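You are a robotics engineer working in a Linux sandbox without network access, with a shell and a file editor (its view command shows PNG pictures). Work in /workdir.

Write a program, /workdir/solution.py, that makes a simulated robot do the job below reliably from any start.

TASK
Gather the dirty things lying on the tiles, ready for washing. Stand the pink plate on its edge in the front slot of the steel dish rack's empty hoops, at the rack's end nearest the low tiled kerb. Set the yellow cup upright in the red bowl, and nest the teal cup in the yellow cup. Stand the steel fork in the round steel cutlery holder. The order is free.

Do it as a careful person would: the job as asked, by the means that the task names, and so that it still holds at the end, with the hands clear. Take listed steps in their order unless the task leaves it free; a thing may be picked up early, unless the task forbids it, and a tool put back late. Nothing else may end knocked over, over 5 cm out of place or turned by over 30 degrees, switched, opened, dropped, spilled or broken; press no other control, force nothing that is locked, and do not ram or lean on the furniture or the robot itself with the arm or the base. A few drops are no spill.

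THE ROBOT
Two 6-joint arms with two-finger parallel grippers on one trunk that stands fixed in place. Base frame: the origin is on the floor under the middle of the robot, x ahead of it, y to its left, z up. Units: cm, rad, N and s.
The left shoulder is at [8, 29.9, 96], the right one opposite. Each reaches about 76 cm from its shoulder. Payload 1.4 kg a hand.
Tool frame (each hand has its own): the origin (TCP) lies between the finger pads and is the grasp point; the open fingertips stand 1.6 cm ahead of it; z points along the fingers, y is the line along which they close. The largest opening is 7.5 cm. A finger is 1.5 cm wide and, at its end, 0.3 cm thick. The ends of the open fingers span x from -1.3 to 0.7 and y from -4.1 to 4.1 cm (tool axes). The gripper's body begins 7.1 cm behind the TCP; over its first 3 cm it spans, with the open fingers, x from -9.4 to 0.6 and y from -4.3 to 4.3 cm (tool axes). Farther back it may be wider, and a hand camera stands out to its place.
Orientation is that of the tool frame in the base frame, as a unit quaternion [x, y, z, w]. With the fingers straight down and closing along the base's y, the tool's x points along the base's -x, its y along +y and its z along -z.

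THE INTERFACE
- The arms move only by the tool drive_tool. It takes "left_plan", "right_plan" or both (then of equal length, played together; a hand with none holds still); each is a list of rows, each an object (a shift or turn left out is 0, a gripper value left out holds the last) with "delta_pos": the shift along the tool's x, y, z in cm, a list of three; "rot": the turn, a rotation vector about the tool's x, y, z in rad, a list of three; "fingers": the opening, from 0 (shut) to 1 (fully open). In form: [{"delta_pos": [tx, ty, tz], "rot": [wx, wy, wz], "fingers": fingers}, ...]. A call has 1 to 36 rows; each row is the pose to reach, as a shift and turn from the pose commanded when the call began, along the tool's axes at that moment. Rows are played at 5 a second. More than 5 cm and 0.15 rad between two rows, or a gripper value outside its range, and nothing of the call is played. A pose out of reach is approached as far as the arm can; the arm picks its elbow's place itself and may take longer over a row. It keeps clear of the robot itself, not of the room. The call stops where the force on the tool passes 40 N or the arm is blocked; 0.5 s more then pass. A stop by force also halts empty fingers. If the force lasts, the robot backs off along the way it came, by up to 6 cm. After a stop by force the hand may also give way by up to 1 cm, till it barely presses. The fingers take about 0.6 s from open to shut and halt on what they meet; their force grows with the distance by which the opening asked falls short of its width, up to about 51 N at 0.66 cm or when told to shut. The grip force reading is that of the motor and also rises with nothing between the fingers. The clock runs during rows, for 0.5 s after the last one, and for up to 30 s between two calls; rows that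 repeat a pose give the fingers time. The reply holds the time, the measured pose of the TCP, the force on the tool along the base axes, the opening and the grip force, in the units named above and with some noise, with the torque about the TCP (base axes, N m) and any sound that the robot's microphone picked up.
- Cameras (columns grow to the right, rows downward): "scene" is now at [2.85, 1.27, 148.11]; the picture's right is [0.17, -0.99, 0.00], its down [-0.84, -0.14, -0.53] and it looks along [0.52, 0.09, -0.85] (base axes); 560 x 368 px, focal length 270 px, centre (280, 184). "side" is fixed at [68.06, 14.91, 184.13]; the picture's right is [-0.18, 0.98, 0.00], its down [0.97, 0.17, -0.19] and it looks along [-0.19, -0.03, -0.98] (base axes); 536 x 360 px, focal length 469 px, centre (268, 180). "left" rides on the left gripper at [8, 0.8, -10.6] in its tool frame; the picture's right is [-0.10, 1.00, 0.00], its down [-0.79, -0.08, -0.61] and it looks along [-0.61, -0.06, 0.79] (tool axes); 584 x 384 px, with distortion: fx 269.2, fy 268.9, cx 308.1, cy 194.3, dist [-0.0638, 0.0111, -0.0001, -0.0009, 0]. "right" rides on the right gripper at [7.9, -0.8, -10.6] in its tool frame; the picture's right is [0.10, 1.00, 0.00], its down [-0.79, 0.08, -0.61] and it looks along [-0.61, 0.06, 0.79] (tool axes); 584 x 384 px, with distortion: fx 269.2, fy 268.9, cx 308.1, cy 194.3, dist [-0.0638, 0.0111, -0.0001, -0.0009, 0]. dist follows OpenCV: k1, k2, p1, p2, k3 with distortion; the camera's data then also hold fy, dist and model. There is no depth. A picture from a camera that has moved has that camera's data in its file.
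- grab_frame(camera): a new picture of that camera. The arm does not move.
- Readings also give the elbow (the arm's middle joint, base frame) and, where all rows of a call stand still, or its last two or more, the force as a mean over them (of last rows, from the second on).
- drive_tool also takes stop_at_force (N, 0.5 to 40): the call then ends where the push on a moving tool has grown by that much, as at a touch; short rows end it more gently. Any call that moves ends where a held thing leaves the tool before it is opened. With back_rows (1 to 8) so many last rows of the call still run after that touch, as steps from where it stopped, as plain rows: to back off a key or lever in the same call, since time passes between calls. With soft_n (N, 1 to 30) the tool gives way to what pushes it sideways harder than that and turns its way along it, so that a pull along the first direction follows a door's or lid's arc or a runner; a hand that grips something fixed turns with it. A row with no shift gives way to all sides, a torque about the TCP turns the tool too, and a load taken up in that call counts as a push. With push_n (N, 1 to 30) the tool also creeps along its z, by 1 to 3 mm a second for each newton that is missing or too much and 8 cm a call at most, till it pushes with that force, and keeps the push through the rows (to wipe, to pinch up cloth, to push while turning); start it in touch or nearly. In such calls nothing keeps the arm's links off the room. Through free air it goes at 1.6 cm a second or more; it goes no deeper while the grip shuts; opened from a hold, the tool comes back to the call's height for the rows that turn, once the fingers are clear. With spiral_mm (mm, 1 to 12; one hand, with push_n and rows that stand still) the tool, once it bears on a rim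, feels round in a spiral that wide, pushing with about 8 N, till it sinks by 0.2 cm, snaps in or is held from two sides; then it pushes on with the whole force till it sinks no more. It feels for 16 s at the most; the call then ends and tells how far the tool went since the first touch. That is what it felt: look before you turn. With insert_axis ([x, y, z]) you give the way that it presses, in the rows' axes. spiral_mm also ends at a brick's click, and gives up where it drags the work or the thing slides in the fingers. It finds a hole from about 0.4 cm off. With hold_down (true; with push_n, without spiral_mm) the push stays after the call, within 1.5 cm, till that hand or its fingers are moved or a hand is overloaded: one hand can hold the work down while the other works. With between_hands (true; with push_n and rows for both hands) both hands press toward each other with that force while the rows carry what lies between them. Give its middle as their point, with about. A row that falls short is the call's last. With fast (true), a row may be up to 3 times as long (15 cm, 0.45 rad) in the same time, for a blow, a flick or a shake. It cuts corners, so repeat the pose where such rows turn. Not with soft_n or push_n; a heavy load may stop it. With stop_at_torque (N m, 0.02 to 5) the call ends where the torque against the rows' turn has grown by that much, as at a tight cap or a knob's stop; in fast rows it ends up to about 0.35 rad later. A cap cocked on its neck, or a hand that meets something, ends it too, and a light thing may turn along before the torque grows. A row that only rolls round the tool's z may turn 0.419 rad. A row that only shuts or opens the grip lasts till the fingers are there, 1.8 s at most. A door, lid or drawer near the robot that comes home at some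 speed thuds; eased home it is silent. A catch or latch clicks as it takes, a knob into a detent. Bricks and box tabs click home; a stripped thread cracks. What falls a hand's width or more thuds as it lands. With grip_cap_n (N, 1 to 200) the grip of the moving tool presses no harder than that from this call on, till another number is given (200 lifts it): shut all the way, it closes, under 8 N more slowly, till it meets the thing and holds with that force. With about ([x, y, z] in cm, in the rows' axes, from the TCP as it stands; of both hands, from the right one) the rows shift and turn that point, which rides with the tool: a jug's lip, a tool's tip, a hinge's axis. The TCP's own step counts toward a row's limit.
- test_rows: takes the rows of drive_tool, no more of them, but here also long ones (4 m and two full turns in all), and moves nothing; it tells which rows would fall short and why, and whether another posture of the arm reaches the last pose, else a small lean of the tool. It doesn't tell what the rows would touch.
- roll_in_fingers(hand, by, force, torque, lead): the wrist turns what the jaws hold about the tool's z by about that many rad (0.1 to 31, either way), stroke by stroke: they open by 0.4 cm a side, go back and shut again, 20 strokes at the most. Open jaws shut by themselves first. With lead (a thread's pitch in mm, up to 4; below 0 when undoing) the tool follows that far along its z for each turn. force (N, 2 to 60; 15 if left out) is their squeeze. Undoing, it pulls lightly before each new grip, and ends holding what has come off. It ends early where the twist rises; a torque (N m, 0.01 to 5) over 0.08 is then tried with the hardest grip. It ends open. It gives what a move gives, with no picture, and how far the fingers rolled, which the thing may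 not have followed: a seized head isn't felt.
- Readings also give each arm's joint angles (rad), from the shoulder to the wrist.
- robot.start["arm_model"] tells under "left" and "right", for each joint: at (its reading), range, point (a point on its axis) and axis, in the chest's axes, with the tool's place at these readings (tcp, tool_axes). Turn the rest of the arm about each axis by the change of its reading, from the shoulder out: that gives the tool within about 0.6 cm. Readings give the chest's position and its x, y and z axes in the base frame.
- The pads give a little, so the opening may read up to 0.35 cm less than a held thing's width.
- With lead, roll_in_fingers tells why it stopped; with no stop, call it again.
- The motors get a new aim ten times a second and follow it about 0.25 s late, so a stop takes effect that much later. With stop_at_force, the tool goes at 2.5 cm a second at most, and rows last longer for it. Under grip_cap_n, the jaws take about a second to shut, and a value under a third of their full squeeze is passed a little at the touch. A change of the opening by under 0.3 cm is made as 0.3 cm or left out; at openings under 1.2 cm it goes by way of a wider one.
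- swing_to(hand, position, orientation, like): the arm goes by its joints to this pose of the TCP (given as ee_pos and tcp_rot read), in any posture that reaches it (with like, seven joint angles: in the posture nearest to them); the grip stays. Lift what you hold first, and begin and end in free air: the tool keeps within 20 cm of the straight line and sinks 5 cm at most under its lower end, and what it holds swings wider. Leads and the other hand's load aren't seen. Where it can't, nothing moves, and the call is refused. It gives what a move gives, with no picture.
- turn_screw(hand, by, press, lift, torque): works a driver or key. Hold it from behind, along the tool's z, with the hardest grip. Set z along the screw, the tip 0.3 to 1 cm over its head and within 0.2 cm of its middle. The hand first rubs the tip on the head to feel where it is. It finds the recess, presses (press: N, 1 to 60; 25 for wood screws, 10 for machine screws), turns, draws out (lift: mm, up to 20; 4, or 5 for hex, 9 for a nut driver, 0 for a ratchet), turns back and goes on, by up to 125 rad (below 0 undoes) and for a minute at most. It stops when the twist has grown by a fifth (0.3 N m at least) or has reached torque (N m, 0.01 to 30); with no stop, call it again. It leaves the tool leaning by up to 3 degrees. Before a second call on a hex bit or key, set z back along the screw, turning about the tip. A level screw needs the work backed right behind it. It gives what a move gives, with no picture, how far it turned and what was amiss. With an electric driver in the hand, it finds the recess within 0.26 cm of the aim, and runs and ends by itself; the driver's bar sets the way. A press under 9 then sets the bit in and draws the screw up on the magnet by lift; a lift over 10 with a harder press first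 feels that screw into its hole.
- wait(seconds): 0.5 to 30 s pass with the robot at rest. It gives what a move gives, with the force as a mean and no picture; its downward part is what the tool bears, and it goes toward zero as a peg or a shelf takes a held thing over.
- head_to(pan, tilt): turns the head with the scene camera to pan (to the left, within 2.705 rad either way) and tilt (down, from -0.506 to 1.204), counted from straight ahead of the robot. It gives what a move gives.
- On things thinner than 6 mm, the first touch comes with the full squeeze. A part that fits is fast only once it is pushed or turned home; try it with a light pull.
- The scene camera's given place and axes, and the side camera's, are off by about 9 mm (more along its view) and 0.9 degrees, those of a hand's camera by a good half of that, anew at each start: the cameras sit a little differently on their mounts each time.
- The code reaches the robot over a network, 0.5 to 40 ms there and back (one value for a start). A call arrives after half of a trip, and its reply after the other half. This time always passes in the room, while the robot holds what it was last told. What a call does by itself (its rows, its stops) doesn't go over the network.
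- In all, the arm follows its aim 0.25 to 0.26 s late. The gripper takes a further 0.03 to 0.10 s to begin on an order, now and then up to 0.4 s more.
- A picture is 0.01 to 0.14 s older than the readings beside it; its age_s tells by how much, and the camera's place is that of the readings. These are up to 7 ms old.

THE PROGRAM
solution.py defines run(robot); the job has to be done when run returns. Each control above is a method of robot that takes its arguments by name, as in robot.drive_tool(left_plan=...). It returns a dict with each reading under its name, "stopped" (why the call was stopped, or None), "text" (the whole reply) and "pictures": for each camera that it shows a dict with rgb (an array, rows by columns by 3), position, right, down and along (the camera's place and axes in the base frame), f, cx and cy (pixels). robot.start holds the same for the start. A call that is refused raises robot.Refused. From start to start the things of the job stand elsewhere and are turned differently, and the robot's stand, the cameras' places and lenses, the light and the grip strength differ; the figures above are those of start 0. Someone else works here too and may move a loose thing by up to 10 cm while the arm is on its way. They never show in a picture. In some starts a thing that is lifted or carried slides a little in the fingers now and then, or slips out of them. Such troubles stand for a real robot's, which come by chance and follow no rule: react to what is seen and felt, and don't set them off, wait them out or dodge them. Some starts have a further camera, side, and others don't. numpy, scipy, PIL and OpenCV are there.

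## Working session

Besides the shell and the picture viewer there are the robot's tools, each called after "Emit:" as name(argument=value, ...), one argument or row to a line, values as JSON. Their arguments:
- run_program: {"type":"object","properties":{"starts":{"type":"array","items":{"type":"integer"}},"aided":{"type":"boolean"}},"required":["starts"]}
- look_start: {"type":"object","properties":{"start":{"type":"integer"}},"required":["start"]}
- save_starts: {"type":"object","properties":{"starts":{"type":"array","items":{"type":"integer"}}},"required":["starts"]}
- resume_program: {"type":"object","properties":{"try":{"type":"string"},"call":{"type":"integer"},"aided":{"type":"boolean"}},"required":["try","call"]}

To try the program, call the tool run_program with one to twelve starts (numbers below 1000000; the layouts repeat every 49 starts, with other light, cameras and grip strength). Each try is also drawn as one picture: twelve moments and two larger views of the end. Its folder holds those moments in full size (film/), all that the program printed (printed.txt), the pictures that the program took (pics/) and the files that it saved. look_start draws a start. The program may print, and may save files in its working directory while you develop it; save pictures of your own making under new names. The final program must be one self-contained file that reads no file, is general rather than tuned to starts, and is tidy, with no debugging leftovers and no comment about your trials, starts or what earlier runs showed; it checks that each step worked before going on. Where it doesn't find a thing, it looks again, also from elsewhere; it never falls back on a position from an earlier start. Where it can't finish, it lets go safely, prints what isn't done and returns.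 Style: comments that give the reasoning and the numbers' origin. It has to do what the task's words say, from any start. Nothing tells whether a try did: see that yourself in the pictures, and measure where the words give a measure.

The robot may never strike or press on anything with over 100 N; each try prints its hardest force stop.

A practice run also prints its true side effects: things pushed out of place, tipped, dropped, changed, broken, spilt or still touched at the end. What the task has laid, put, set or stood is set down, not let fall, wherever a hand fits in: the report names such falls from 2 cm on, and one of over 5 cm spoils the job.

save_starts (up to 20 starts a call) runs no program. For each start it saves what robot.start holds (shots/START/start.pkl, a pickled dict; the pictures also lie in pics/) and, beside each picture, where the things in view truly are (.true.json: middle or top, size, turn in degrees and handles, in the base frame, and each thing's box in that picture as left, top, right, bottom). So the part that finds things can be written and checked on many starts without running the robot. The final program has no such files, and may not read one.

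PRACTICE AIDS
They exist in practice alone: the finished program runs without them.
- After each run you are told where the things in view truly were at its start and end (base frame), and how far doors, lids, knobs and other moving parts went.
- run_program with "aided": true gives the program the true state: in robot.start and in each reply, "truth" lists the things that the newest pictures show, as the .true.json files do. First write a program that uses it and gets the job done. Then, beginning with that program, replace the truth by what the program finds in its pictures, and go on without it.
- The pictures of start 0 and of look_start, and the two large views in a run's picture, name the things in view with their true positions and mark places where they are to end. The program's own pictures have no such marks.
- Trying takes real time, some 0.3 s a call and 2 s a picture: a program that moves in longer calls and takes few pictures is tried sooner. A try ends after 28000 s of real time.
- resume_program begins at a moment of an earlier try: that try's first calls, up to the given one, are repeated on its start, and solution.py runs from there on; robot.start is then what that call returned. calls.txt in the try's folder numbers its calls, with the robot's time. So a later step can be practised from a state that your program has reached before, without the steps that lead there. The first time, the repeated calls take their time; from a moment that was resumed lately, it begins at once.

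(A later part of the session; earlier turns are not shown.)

View /workdir/runs/029_start117/film.png

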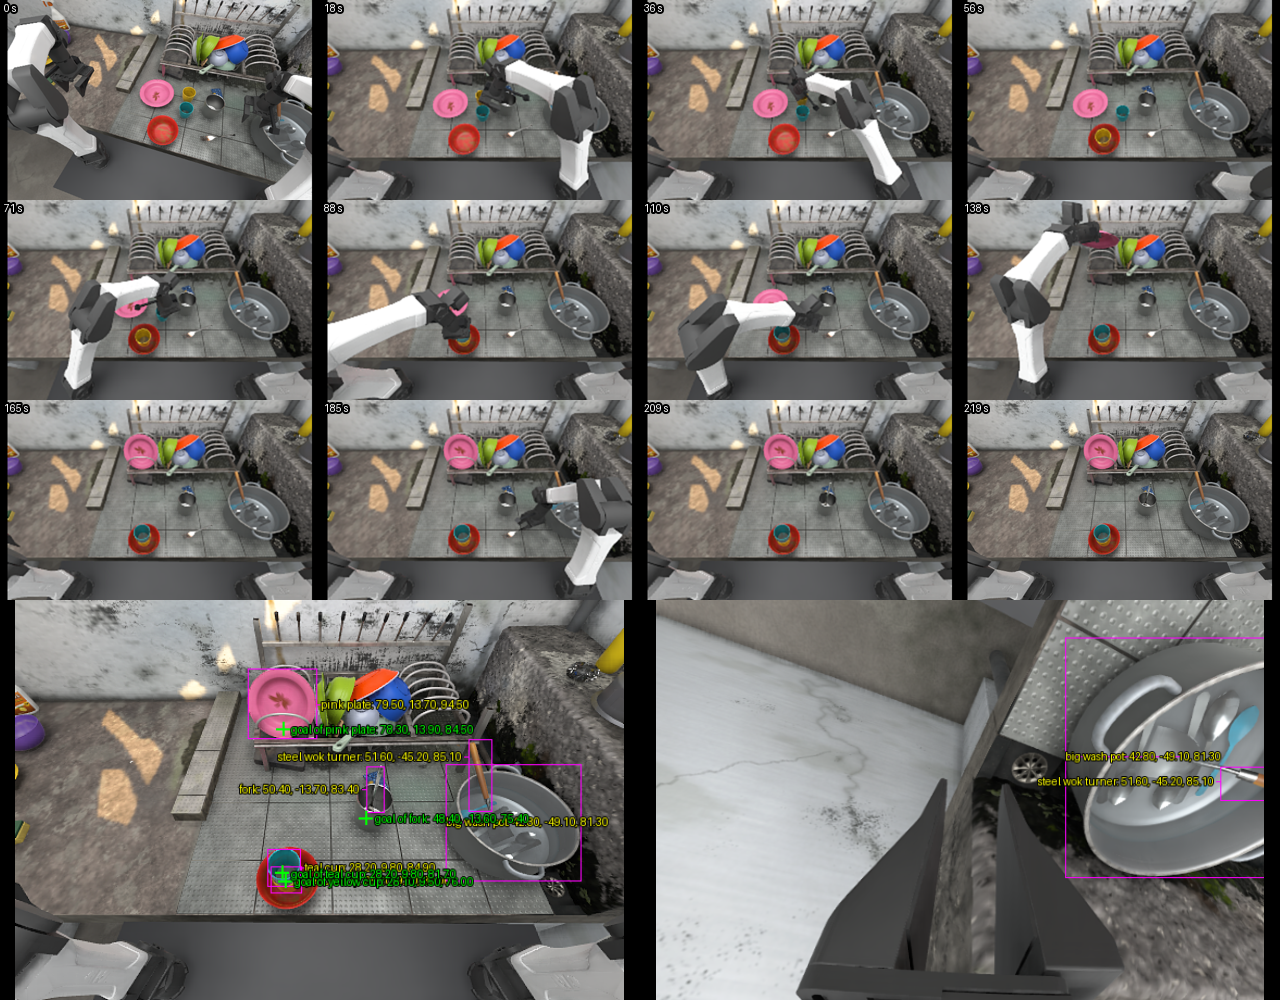

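Emit:
run_program(
  starts=[147,151,154,155,158,161,167,168,170,171,172,173],
  aided=true,
)

```text
start 147: the program ran to its end; ended at 245 s after 134 calls; force stops 0; side effects: none; picture: runs/030_start147/film.png
truly, at the start (base frame, cm): pink plate middle [45.9, 31.4, 76.7], turned -47.0 degrees; left front plate slot top [72.2, 46.6, 84.5], turned -47.0 degrees; yellow cup middle [63.2, 20.2, 79.0], turned -47.0 degrees; dirty bowl top [27.0, 19.3, 76.0], turned -37.0 degrees; teal cup middle [53.2, 13.5, 79.0], turned -90.0 degrees; dirty cup top [63.2, 20.2, 75.6], turned -47.0 degrees; fork middle [55.3, -11.5, 76.1], turned 115.0 degrees; spoon holder top [69.0, 5.0, 75.4], turned -97.0 degrees; red bowl middle [27.0, 19.3, 78.2], turned -37.0 degrees; plaster chip middle [29.6, 84.7, 75.1], turned 23.0 degrees
truly, at the end (base frame, cm): pink plate middle [73.2, 47.3, 94.4], turned -94.0 degrees; left front plate slot top [72.2, 46.6, 84.5], turned -47.0 degrees; yellow cup middle [27.6, 19.1, 80.0], turned -137.0 degrees; dirty bowl top [27.0, 19.3, 76.0], turned -37.0 degrees; teal cup middle [27.6, 19.1, 84.6], turned -86.0 degrees; dirty cup top [27.6, 19.1, 76.6], turned -137.0 degrees; fork middle [70.5, 4.6, 83.3], turned 164.0 degrees; spoon holder top [68.8, 5.2, 75.4], turned -96.0 degrees; red bowl middle [27.0, 19.3, 78.2], turned -37.0 degrees
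All four things are in their places.

start 151: the program ran to its end; ended at 207 s after 118 calls; force stops 0; side effects: none; picture: runs/030_start151/film.png
truly, at the start (base frame, cm): pink plate middle [53.2, 0.9, 76.7], turned 104.0 degrees; left front plate slot top [78.6, -5.4, 84.5], turned -88.0 degrees; yellow cup middle [54.7, -19.7, 79.0], turned -88.0 degrees; dirty bowl top [28.6, -7.2, 76.0], turned -95.0 degrees; teal cup middle [39.3, -22.3, 79.0], turned 7.0 degrees; dirty cup top [54.7, -19.7, 75.6], turned -88.0 degrees; fork middle [28.8, -36.6, 76.1], turned 110.0 degrees; spoon holder top [49.2, -32.0, 75.4], turned -88.0 degrees; steel spoon holder middle [49.2, -32.0, 80.8], turned -88.0 degrees; red bowl middle [28.6, -7.2, 78.2], turned -95.0 degrees
truly, at the end (base frame, cm): pink plate middle [79.9, -5.5, 94.5], turned 34.0 degrees; left front plate slot top [78.6, -5.4, 84.5], turned -88.0 degrees; yellow cup middle [29.1, -7.2, 80.0], turned -123.0 degrees; dirty bowl top [28.6, -7.2, 76.0], turned -95.0 degrees; teal cup middle [29.1, -7.2, 84.8], turned 63.0 degrees; dirty cup top [29.1, -7.2, 76.6], turned -123.0 degrees; fork middle [50.8, -33.1, 83.3], turned 144.0 degrees; spoon holder top [49.3, -32.0, 75.4], turned -87.0 degrees; blue tap lever middle [36.6, -81.1, 120.2], turned to 0.0 degrees (shut 0.0, open 90.0); big wash pot middle [45.5, -69.8, 81.3], turned -101.0 degrees
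truly, parts that move: blue tap lever turns from 0 (shut) to 90 (open) degrees: 0 at the start, 0 to 0 on the way, 0 at the end
All four things are in their places.

start 154: the program ran to its end; ended at 278 s after 146 calls; force stops 0; side effects: none; picture: runs/030_start154/film.png
truly, at the start (base frame, cm): pink plate middle [51.5, 11.7, 76.7], turned 3.0 degrees; left front plate slot top [77.9, 2.8, 84.5], turned -92.0 degrees; yellow cup middle [52.9, -9.5, 79.0], turned -92.0 degrees; dirty bowl top [27.0, 10.1, 76.0], turned 162.0 degrees; teal cup middle [42.3, -8.9, 79.0], turned 110.0 degrees; dirty cup top [52.9, -9.5, 75.6], turned -92.0 degrees; fork middle [23.3, -18.7, 76.1], turned 66.0 degrees; red bowl middle [27.0, 10.1, 78.2], turned 162.0 degrees; steel spoon holder middle [46.5, -21.2, 80.8], turned -92.0 degrees
truly, at the end (base frame, cm): pink plate middle [79.2, 2.6, 94.4], turned -81.0 degrees; left front plate slot top [77.9, 2.8, 84.5], turned -92.0 degrees; yellow cup middle [26.6, 10.1, 80.0], turned -17.0 degrees; dirty bowl top [27.0, 10.1, 76.0], turned 162.0 degrees; teal cup middle [26.6, 10.1, 84.9], turned -164.0 degrees; dirty cup top [26.6, 10.1, 76.6], turned -17.0 degrees; fork middle [48.3, -21.3, 83.3], turned 178.0 degrees; big wash pot middle [39.7, -58.6, 81.3], turned -105.0 degrees; steel wok turner middle [48.7, -55.1, 85.1], turned -160.0 degrees
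All four things are in their places.

start 155: the program ran to its end; ended at 208 s after 113 calls; force stops 0; side effects: none; picture: runs/030_start155/film.png
truly, at the start (base frame, cm): pink plate middle [50.8, 20.1, 76.7], turned -96.0 degrees; left front plate slot top [79.5, 10.4, 84.5], turned -96.0 degrees; yellow cup middle [53.7, -0.3, 79.0], turned -96.0 degrees; dirty bowl top [28.4, 16.5, 76.0], turned -19.0 degrees; teal cup middle [43.4, 2.6, 79.0], turned -124.0 degrees; dirty cup top [53.7, -0.3, 75.6], turned -96.0 degrees; fork middle [27.7, -5.7, 76.1], turned 137.0 degrees; spoon holder top [45.8, -13.7, 75.4], turned 22.0 degrees; steel wok turner middle [46.5, -45.6, 85.1], turned -163.0 degrees; steel spoon holder middle [45.8, -13.7, 80.8], turned 22.0 degrees; big wash pot middle [37.3, -48.5, 81.3], turned -109.0 degrees; blue scouring sponge middle [60.4, -19.0, 75.9]; small white bowl middle [76.7, -15.1, 92.6], turned 5.0 degrees; red bowl middle [28.4, 16.5, 78.2], turned -19.0 degrees; mint green pan middle [75.5, -14.3, 88.8], turned 147.0 degrees; blue bowl middle [81.8, -26.2, 94.7], turned -20.0 degrees
truly, at the end (base frame, cm): pink plate middle [80.7, 10.1, 94.4], turned 109.0 degrees; left front plate slot top [79.5, 10.4, 84.5], turned -96.0 degrees; yellow cup middle [29.1, 16.9, 80.0], turned -117.0 degrees; dirty bowl top [28.4, 16.5, 76.0], turned -19.0 degrees; teal cup middle [29.0, 16.9, 84.9], turned -135.0 degrees; dirty cup top [29.1, 16.9, 76.6], turned -117.0 degrees; fork middle [47.7, -13.8, 83.3], turned 176.0 degrees; spoon holder top [45.8, -13.7, 75.4], turned 22.0 degrees; big wash pot middle [37.3, -48.5, 81.3], turned -109.0 degrees; steel wok turner middle [46.5, -45.6, 85.1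], turned -163.0 degrees; blue tap lever middle [26.8, -58.3, 120.2], turned to 0.0 degrees (shut 0.0, open 90.0); steel spoon holder middle [45.8, -13.7, 80.8], turned 22.0 degrees; white soap tub middle [34.1, -77.7, 107.6], turned 12.0 degrees; red bowl middle [28.4, 16.5, 78.2], turned -19.0 degrees
truly, parts that move: blue tap lever turns from 0 (shut) to 90 (open) degrees: 0 at the start, 0 to 0 on the way, 0 at the end
yellow cup: the left arm cannot reach
All four things are in their places.

start 158: the program ran to its end; ended at 197 s after 108 calls; force stops 0; side effects: none; picture: runs/030_start158/film.png
truly, at the start (base frame, cm): pink plate middle [50.5, 29.2, 76.7], turned -88.0 degrees; left front plate slot top [80.3, 23.8, 84.5], turned -88.0 degrees; yellow cup middle [53.5, 9.2, 79.0], turned 4.0 degrees; dirty bowl top [29.1, 28.6, 76.0], turned -168.0 degrees; teal cup middle [40.6, 12.5, 79.0], turned 178.0 degrees; dirty cup top [53.5, 9.2, 75.6], turned 4.0 degrees; fork middle [32.2, -5.3, 76.1], turned -155.0 degrees; spoon holder top [51.2, -5.0, 75.4], turned -168.0 degrees; big wash pot middle [47.2, -40.6, 81.3], turned -101.0 degrees; steel wok turner middle [55.9, -36.4, 85.1], turned -155.0 degrees; red bowl middle [29.1, 28.6, 78.2], turned -168.0 degrees; steel spoon holder middle [51.2, -5.0, 80.8], turned -168.0 degrees; blue scouring sponge middle [65.8, -8.1, 75.9]
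truly, at the end (base frame, cm): pink plate middle [81.6, 23.6, 94.4], turned 84.0 degrees; left front plate slot top [80.3, 23.8, 84.5], turned -88.0 degrees; yellow cup middle [29.2, 28.9, 80.0], turned -80.0 degrees; dirty bowl top [29.1, 28.6, 76.0], turned -168.0 degrees; teal cup middle [29.2, 28.9, 84.5], turned -131.0 degrees; dirty cup top [29.2, 28.9, 76.6], turned -80.0 degrees; fork middle [52.4, -3.6, 83.3], turned -132.0 degrees; spoon holder top [51.2, -5.0, 75.4], turned -168.0 degrees; red bowl middle [29.1, 28.6, 78.2], turned -168.0 degrees; white soap tub middle [48.2, -69.9, 107.6], turned 20.0 degrees; big wash pot middle [47.2, -40.6, 81.3], turned -101.0 degrees
All four things are in their places.

start 161: the program ran to its end; ended at 202 s after 103 calls; force stops 0; side effects: none; picture: runs/030_start161/film.png
truly, at the start (base frame, cm): pink plate middle [52.8, 25.3, 76.7], turned -97.0 degrees; left front plate slot top [79.4, 19.2, 84.5], turned -90.0 degrees; yellow cup middle [50.4, 7.8, 79.0], turned 97.0 degrees; dirty bowl top [27.8, 23.9, 76.0], turned 91.0 degrees; teal cup middle [41.0, 8.1, 79.0], turned 89.0 degrees; dirty cup top [50.4, 7.8, 75.6], turned 97.0 degrees; fork middle [31.8, -13.1, 76.1], turned 33.0 degrees; spoon holder top [48.6, -5.3, 75.4], turned -16.0 degrees; steel wok turner middle [52.2, -39.7, 85.1], turned -158.0 degrees; big wash pot middle [43.4, -43.5, 81.3], turned -103.0 degrees; steel spoon holder middle [48.6, -5.3, 80.8], turned -16.0 degrees; blue scouring sponge middle [63.4, -11.9, 75.9]; red bowl middle [27.8, 23.9, 78.2], turned 91.0 degrees; old pipe offcut middle [75.0, -53.4, 74.8], turned -90.0 degrees
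truly, at the end (base frame, cm): pink plate middle [80.6, 18.9, 94.5], turned 109.0 degrees; left front plate slot top [79.4, 19.2, 84.5], turned -90.0 degrees; yellow cup middle [28.3, 23.9, 80.0], turned 73.0 degrees; dirty bowl top [27.8, 23.9, 76.0], turned 91.0 degrees; teal cup middle [28.2, 23.9, 84.5], turned 175.0 degrees; dirty cup top [28.3, 23.9, 76.6], turned 73.0 degrees; fork middle [49.0, -7.1, 83.3], turned 99.0 degrees; spoon holder top [48.6, -5.3, 75.4], turned -16.0 degrees; red bowl middle [27.8, 23.9, 78.2], turned 91.0 degrees; big wash pot middle [43.4, -43.5, 81.3], turned -103.0 degrees; white soap tub middle [43.1, -72.9, 107.6], turned 18.0 degrees; steel wok turner middle [52.2, -39.7, 85.1], turned -158.0 degrees
All four things are in their places.

start 167: the program ran to its end; ended at 204 s after 115 calls; force stops 0; side effects: none; picture: runs/030_start167/film.png
truly, at the start (base frame, cm): pink plate middle [55.8, 20.2, 76.7], turned 96.0 degrees; left front plate slot top [81.7, 18.0, 84.5], turned -84.0 degrees; yellow cup middle [58.7, 2.2, 79.0], turned -84.0 degrees; dirty bowl top [31.2, 6.0, 76.0], turned 7.0 degrees; teal cup middle [46.1, -0.4, 79.0], turned 20.0 degrees; dirty cup top [58.7, 2.2, 75.6], turned -84.0 degrees; fork middle [36.3, -21.5, 76.1], turned -44.0 degrees; spoon holder top [54.0, -10.4, 75.4], turned -84.0 degrees; red bowl middle [31.2, 6.0, 78.2], turned 7.0 degrees; steel spoon holder middle [54.0, -10.4, 80.8], turned -84.0 degrees
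truly, at the end (base frame, cm): pink plate middle [83.0, 17.9, 94.4], turned -59.0 degrees; left front plate slot top [81.7, 18.0, 84.5], turned -84.0 degrees; yellow cup middle [32.1, 5.4, 80.0], turned -91.0 degrees; dirty bowl top [31.2, 6.0, 76.0], turned 7.0 degrees; teal cup middle [32.1, 5.4, 84.8], turned 6.0 degrees; dirty cup top [32.1, 5.4, 76.6], turned -91.0 degrees; fork middle [55.8, -10.3, 83.3], turned -175.0 degrees; spoon holder top [54.0, -10.4, 75.4], turned -84.0 degrees; big wash pot middle [52.8, -48.3, 81.3], turned -97.0 degrees
truly, parts that move: blue tap lever turns from 0 (shut) to 90 (open) degrees: 0 at the start, 0 to 0 on the way, 0 at the end
All four things are in their places.

start 168: the program ran to its end; ended at 205 s after 109 calls; force stops 0; side effects: none; picture: runs/030_start168/film.png
truly, at the start (base frame, cm): pink plate middle [56.6, 32.1, 76.7], turned 176.0 degrees; left front plate slot top [81.8, 24.8, 84.5], turned -88.0 degrees; yellow cup middle [57.7, 10.7, 79.0], turned -88.0 degrees; dirty bowl top [29.8, 31.8, 76.0], turned -2.0 degrees; teal cup middle [43.4, 12.5, 79.0], turned -107.0 degrees; dirty cup top [57.7, 10.7, 75.6], turned -88.0 degrees; fork middle [31.2, -10.1, 76.1], turned 53.0 degrees; spoon holder top [52.6, -4.5, 75.4], turned 115.0 degrees; big wash pot middle [48.1, -39.3, 81.3], turned -101.0 degrees; steel wok turner middle [56.9, -35.2, 85.1], turned -156.0 degrees; red bowl middle [29.8, 31.8, 78.2], turned -2.0 degrees; steel spoon holder middle [52.6, -4.5, 80.8], turned 115.0 degrees; blue scouring sponge middle [67.0, -6.9, 75.9]; blue tap lever middle [39.0, -50.5, 120.2], turned to 0.0 degrees (shut 0.0, open 90.0); white soap tub middle [48.9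, -68.7, 107.6], turned 20.0 degrees
truly, at the end (base frame, cm): pink plate middle [83.0, 24.4, 94.6], turned -70.0 degrees; left front plate slot top [81.8, 24.8, 84.5], turned -88.0 degrees; yellow cup middle [30.0, 32.0, 80.0], turned 40.0 degrees; teal cup middle [30.0, 32.0, 84.5], turned -37.0 degrees; fork middle [54.3, -4.3, 83.3], turned -177.0 degrees; spoon holder top [52.5, -4.5, 75.4], turned 115.0 degrees; big wash pot middle [48.1, -39.3, 81.3], turned -101.0 degrees; steel wok turner middle [56.9, -35.2, 85.1], turned -156.0 degrees; steel spoon holder middle [52.5, -4.5, 80.8], turned 115.0 degrees; blue tap lever middle [39.0, -50.5, 120.2], turned to 0.0 degrees (shut 0.0, open 90.0); red bowl middle [29.8, 31.8, 78.2], turned -2.0 degrees; blue scouring sponge middle [67.0, -6.9, 75.9]; white soap tub middle [48.9, -68.7, 107.6], turned 20.0 degrees
truly, parts that move: blue tap lever turns from 0 (shut) to 90 (open) degrees: 0 at the start, 0 to 0 on the way, 0 at the end
All four things are in their places.

start 170: the program ran to its end; ended at 235 s after 123 calls; force stops 0; side effects: none; picture: runs/030_start170/film.png
truly, at the start (base frame, cm): pink plate middle [49.3, 25.8, 76.7], turned -87.0 degrees; left front plate slot top [78.2, 21.1, 84.5], turned -86.0 degrees; yellow cup middle [54.7, 6.2, 79.0], turned -86.0 degrees; dirty bowl top [25.8, 27.7, 76.0], turned 101.0 degrees; teal cup middle [44.8, 3.4, 79.0], turned 156.0 degrees; dirty cup top [54.7, 6.2, 75.6], turned -86.0 degrees; fork middle [26.7, -1.2, 76.1], turned 90.0 degrees; spoon holder top [50.6, -10.8, 75.4], turned -99.0 degrees; steel wok turner middle [55.6, -39.7, 85.1], turned -153.0 degrees; big wash pot middle [47.0,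 -44.1, 81.3], turned -99.0 degrees; steel spoon holder middle [50.6, -10.8, 80.8], turned -99.0 degrees; red bowl middle [25.8, 27.7, 78.2], turned 101.0 degrees; blue scouring sponge middle [64.6, -11.1, 75.9]
truly, at the end (base frame, cm): pink plate middle [79.5, 21.0, 94.4], turned 73.0 degrees; left front plate slot top [78.2, 21.1, 84.5], turned -86.0 degrees; yellow cup middle [25.9, 27.5, 80.0], turned -168.0 degrees; dirty bowl top [25.8, 27.7, 76.0], turned 101.0 degrees; teal cup middle [25.9, 27.5, 84.7], turned -95.0 degrees; dirty cup top [25.9, 27.5, 76.6], turned -168.0 degrees; fork middle [51.7, -11.3, 83.3], turned 145.0 degrees; spoon holder top [50.2, -10.2, 75.4], turned -96.0 degrees; red bowl middle [25.8, 27.7, 78.2], turned 101.0 degrees; big wash pot middle [47.0, -44.1, 81.3], turned -99.0 degrees; white soap tub middle [48.9, -73.5, 107.6], turned 22.0 degrees
fork: the left arm was stopped: stopped in row 5 (left hand): the held thing left the tool; the commanded pose is now the measured one
All four things are in their places.

start 171: the program ran to its end; ended at 181 s after 104 calls; force stops 0; side effects: none; picture: runs/030_start171/film.png
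truly, at the start (base frame, cm): pink plate middle [53.4, 16.7, 76.7], turned 89.0 degrees; left front plate slot top [80.6, 11.0, 84.5], turned -89.0 degrees; yellow cup middle [51.7, -0.2, 79.0], turned -162.0 degrees; dirty bowl top [30.3, 21.8, 76.0], turned -155.0 degrees; teal cup middle [34.1, -1.1, 79.0], turned -62.0 degrees; dirty cup top [51.7, -0.2, 75.6], turned -162.0 degrees; fork middle [31.8, -20.1, 76.1], turned -141.0 degrees; spoon holder top [51.2, -20.0, 75.4], turned 171.0 degrees; red bowl middle [30.3, 21.8, 78.2], turned -155.0 degrees; steel spoon holder middle [51.2, -20.0, 80.8], turned 171.0 degrees; steel wok turner middle [54.4, -48.4, 85.1], turned -157.0 degrees; big wash pot middle [45.6, -52.3, 81.3], turned -102.0 degrees; blue scouring sponge middle [65.1, -20.4, 75.9]; small white bowl middle [80.9, -14.6, 92.6], turned 12.0 degrees
truly, at the end (base frame, cm): pink plate middle [81.9, 10.8, 94.4], turned -98.0 degrees; left front plate slot top [80.6, 11.0, 84.5], turned -89.0 degrees; yellow cup middle [31.4, 22.0, 80.0], turned -55.0 degrees; dirty bowl top [30.3, 21.8, 76.0], turned -155.0 degrees; teal cup middle [31.4, 22.0, 84.6], turned -2.0 degrees; dirty cup top [31.4, 22.0, 76.6], turned -55.0 degrees; fork middle [52.7, -21.0, 83.3], turned 154.0 degrees; spoon holder top [51.1, -20.1, 75.4], turned 170.0 degrees; big wash pot middle [45.6, -52.3, 81.3], turned -102.0 degrees; red bowl middle [30.3, 21.8, 78.2], turned -155.0 degrees; steel wok turner middle [54.4, -48.4, 85.1], turned -157.0 degrees
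truly, parts that move: blue tap lever turns from 0 (shut) to 90 (open) degrees: 0 at the start, 0 to 0 on the way, 0 at the end
All four things are in their places.

start 172: the program ran to its end; ended at 194 s after 118 calls; force stops 0; side effects: none; picture: runs/030_start172/film.png
truly, at the start (base frame, cm): pink plate middle [52.6, 30.0, 76.7], turned -84.0 degrees; left front plate slot top [82.6, 26.3, 84.5], turned -84.0 degrees; yellow cup middle [53.9, 12.6, 79.0], turned -33.0 degrees; dirty bowl top [33.0, 25.0, 76.0], turned -84.0 degrees; teal cup middle [43.0, 10.7, 79.0], turned 13.0 degrees; dirty cup top [53.9, 12.6, 75.6], turned -33.0 degrees; fork middle [30.5, -1.2, 76.1], turned 79.0 degrees; spoon holder top [55.9, 0.1, 75.4], turned -170.0 degrees; red bowl middle [33.0, 25.0, 78.2], turned -84.0 degrees; big wash pot middle [53.4, -39.9, 81.3], turned -97.0 degrees; steel wok turner middle [61.8, -35.2, 85.1], turned -152.0 degrees; steel spoon holder middle [55.9, 0.1, 80.8], turned -170.0 degrees
truly, at the end (base frame, cm): pink plate middle [83.9, 26.3, 94.4], turned 121.0 degrees; left front plate slot top [82.6, 26.3, 84.5], turned -84.0 degrees; yellow cup middle [33.0, 25.1, 80.0], turned -135.0 degrees; dirty bowl top [33.0, 25.0, 76.0], turned -84.0 degrees; teal cup middle [33.0, 25.1, 84.5], turned 20.0 degrees; dirty cup top [33.0, 25.1, 76.6], turned -135.0 degrees; fork middle [57.7, -0.3, 83.3], turned 163.0 degrees; spoon holder top [55.9, 0.1, 75.4], turned -170.0 degrees; red bowl middle [33.0, 25.0, 78.2], turned -84.0 degrees
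All four things are in their places.

start 173: the program ran to its end; ended at 247 s after 122 calls; force stops 0; side effects: none; picture: runs/030_start173/film.png
truly, at the start (base frame, cm): pink plate middle [50.0, 16.2, 76.7], turned -89.0 degrees; left front plate slot top [81.0, 11.8, 84.5], turned -88.0 degrees; yellow cup middle [56.9, -2.4, 79.0], turned -88.0 degrees; dirty bowl top [29.2, 18.9, 76.0], turned 92.0 degrees; teal cup middle [43.4, -1.2, 79.0], turned -60.0 degrees; dirty cup top [56.9, -2.4, 75.6], turned -88.0 degrees; fork middle [36.3, -22.7, 76.1], turned 69.0 degrees; spoon holder top [51.1, -16.3, 75.4], turned 20.0 degrees; steel spoon holder middle [51.1, -16.3, 80.8], turned 20.0 degrees; steel wok turner middle [56.2, -48.2, 85.1], turned -155.0 degrees; big wash pot middle [47.5, -52.4, 81.3], turned -101.0 degrees; blue scouring sponge middle [66.2, -20.0, 75.9]; red bowl middle [29.2, 18.9, 78.2], turned 92.0 degrees
truly, at the end (base frame, cm): pink plate middle [82.2, 11.6, 94.4], turned 84.0 degrees; left front plate slot top [81.0, 11.8, 84.5], turned -88.0 degrees; yellow cup middle [29.0, 19.7, 80.0], turned -36.0 degrees; dirty bowl top [29.2, 18.9, 76.0], turned 92.0 degrees; teal cup middle [29.0, 19.7, 84.5], turned -36.0 degrees; dirty cup top [29.0, 19.7, 76.6], turned -36.0 degrees; fork middle [53.0, -16.2, 83.3], turned -176.0 degrees; spoon holder top [51.2, -16.3, 75.4], turned 20.0 degrees; big wash pot middle [47.5, -52.4, 81.3], turned -101.0 degrees; red bowl middle [29.2, 18.9, 78.2], turned 92.0 degrees; steel wok turner middle [56.2, -48.2, 85.1], turned -155.0 degrees
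yellow cup: the left arm cannot reach
All four things are in their places.
```

```bash
cd /workdir; ls; ls src dev; wc -l src/*.py; grep -n -B12 -A12 "cannot reach" runs/030_start155/log.txt | cut -c1-220 | head -120
```

```text
a.png
b.png
dev
dump.py
m0.png
m1.png
m2.png
m3.png
pics
runs
shots
solution.py
src
src_v14
src_v17
src_v19
src_v25
src_v29
start0
t.py
t2.py
dev:
__pycache__
base.py
build.sh
c_cups.py
c_exit.py
c_seat.py
data.py
dbg.py
e_cup.py
e_drop.py
e_fork.py
e_fork2.py
e_guard.py
e_plate1.py
e_plate2.py
e_push.py
e_top.py
ed.py
fake.py
fk.pkl
fkfit.pkl
fkpar.npy
flex.pkl
fres.pkl
fset.py
herr.pkl
hold.pkl
hset.py
lib.py
mont.py
mv.py
reg.py
resume.py
t2.py
t3.py
t4.py
t_34.py
t_a.py
t_b.py
t_c.py
t_cal.py
t_crop.py
t_crop2.py
t_crop3.py
t_cupv.py
t_f18.py
t_fh.py
t_fit.py
t_fit2.py
t_fk.py
t_fk2.py
t_fk3.py
t_fk4.py
t_fk5.py
t_fk6.py
t_fland.py
t_flex.py
t_flex2.py
t_fork.py
t_fork2.py
t_fs.py
t_fs2.py
t_fs3.py
t_geom.py
t_grips.py
t_guard.py
t_guard2.py
t_guard3.py
t_h2.py
t_h3.py
t_hold.py
t_ih.py
t_ih2.py
t_land.py
t_move.py
t_moved.py
t_nest.py
t_park.py
t_pl.py
t_pl2.py
t_plan.py
t_q.py
t_room.py
t_sf.py
t_shape.py
t_shape2.py
t_shelf.py
t_sp.py
t_st.py
t_steel.py
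t_steel2.py
t_v.py
t_v2.py
t_v3.py
t_x.py
t_y.py
t_z.py

src:
p1_geometry.py
p2_room.py
p3_things.py
p3b_steel.py
p4_space.py
p5_arm.py
p6_job.py
p7_steps.py
   216 src/p1_geometry.py
   186 src/p2_room.py
   164 src/p3_things.py
   198 src/p3b_steel.py
    70 src/p4_space.py
   277 src/p5_arm.py
   291 src/p6_job.py
   624 src/p7_steps.py
  2026 total
15-     pink plate ([-29.7, 6.6, 75.0], 0, 0) 
16-     cutlery holder ([-31.0, -27.4, 75.0], 0, 0) 
17-     fork ([-50.0, -21.2, 75.0], 142, 0) 
18->set_yellow
19-   t=15.4 left 26 rows at [-38.13 -10.47  90.54] err [0.26 0.28 0.3 ] 0.5 deg F [ 0.6 -1.  -0.9] gap 7.5 0.1 slack 0.20  
20-  look 1 left sd 0.26
21-   t=17.5 left 5 rows at [-41.2   -2.79  86.47] err [ 0.09 -0.35 -0.37] 0.9 deg F [ 6.1 -2.7 -0.5] gap 7.5 0.0 slack 0.94  
22-      TRUE teal cup [-43.12 -14.3   79.  ] tilt 0 yaw -118 [75.0, 83.0] 
23-  look 2 left sd 0.24
24-   t=19.2 left 5 rows at [-47.37 -14.94  86.93] err [-0.1   0.27  0.09] 1.1 deg F [-2.   2.8 -0.3] gap 7.5 0.0 slack 0.91  
25-  look 3 left sd 0.18
26->reach_for left yellow cup 
27:!reach_for: the left arm cannot reach
28:!set_yellow: the left arm cannot reach
29:PRINT yellow cup: the left arm cannot reach
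30->recover
31->survey
32-   t=25.1 left 26 rows at [-70.42  32.15 101.59] err [ 0.38  0.15 -0.37] 0.5 deg F [-0.8 -1.5 -1.2] gap 7.5 0.0 slack 0.10  
33-  overview 4
34->look_at  
35-   t=30.6 left 24 rows at [-44.41 -10.7   93.61] err [-0.11 -0.05  0.38] 0.6 deg F [-0.3 -0.7 -0.1] gap 7.5 0.0 slack 0.19  
36-  look 5 left sd 0.15
37-   t=38.1 left 24 rows at [-70.36  32.39 101.81] err [ 0.56  0.36 -0.15] 1.2 deg F [-0.3  0.   0.8] gap 7.5 0.1 slack 0.10  
38-     red bowl ([-51.5, 0.8, 75.0], -2, 0) 
39-     teal cup ([-44.1, -13.4, 75.0], 19, 0) 
40-     yellow cup ([-24.5, -13.3, 75.0], 0, 0) 
41-     pink plate ([-29.7, 6.7, 75.0], 0, 0) 
```

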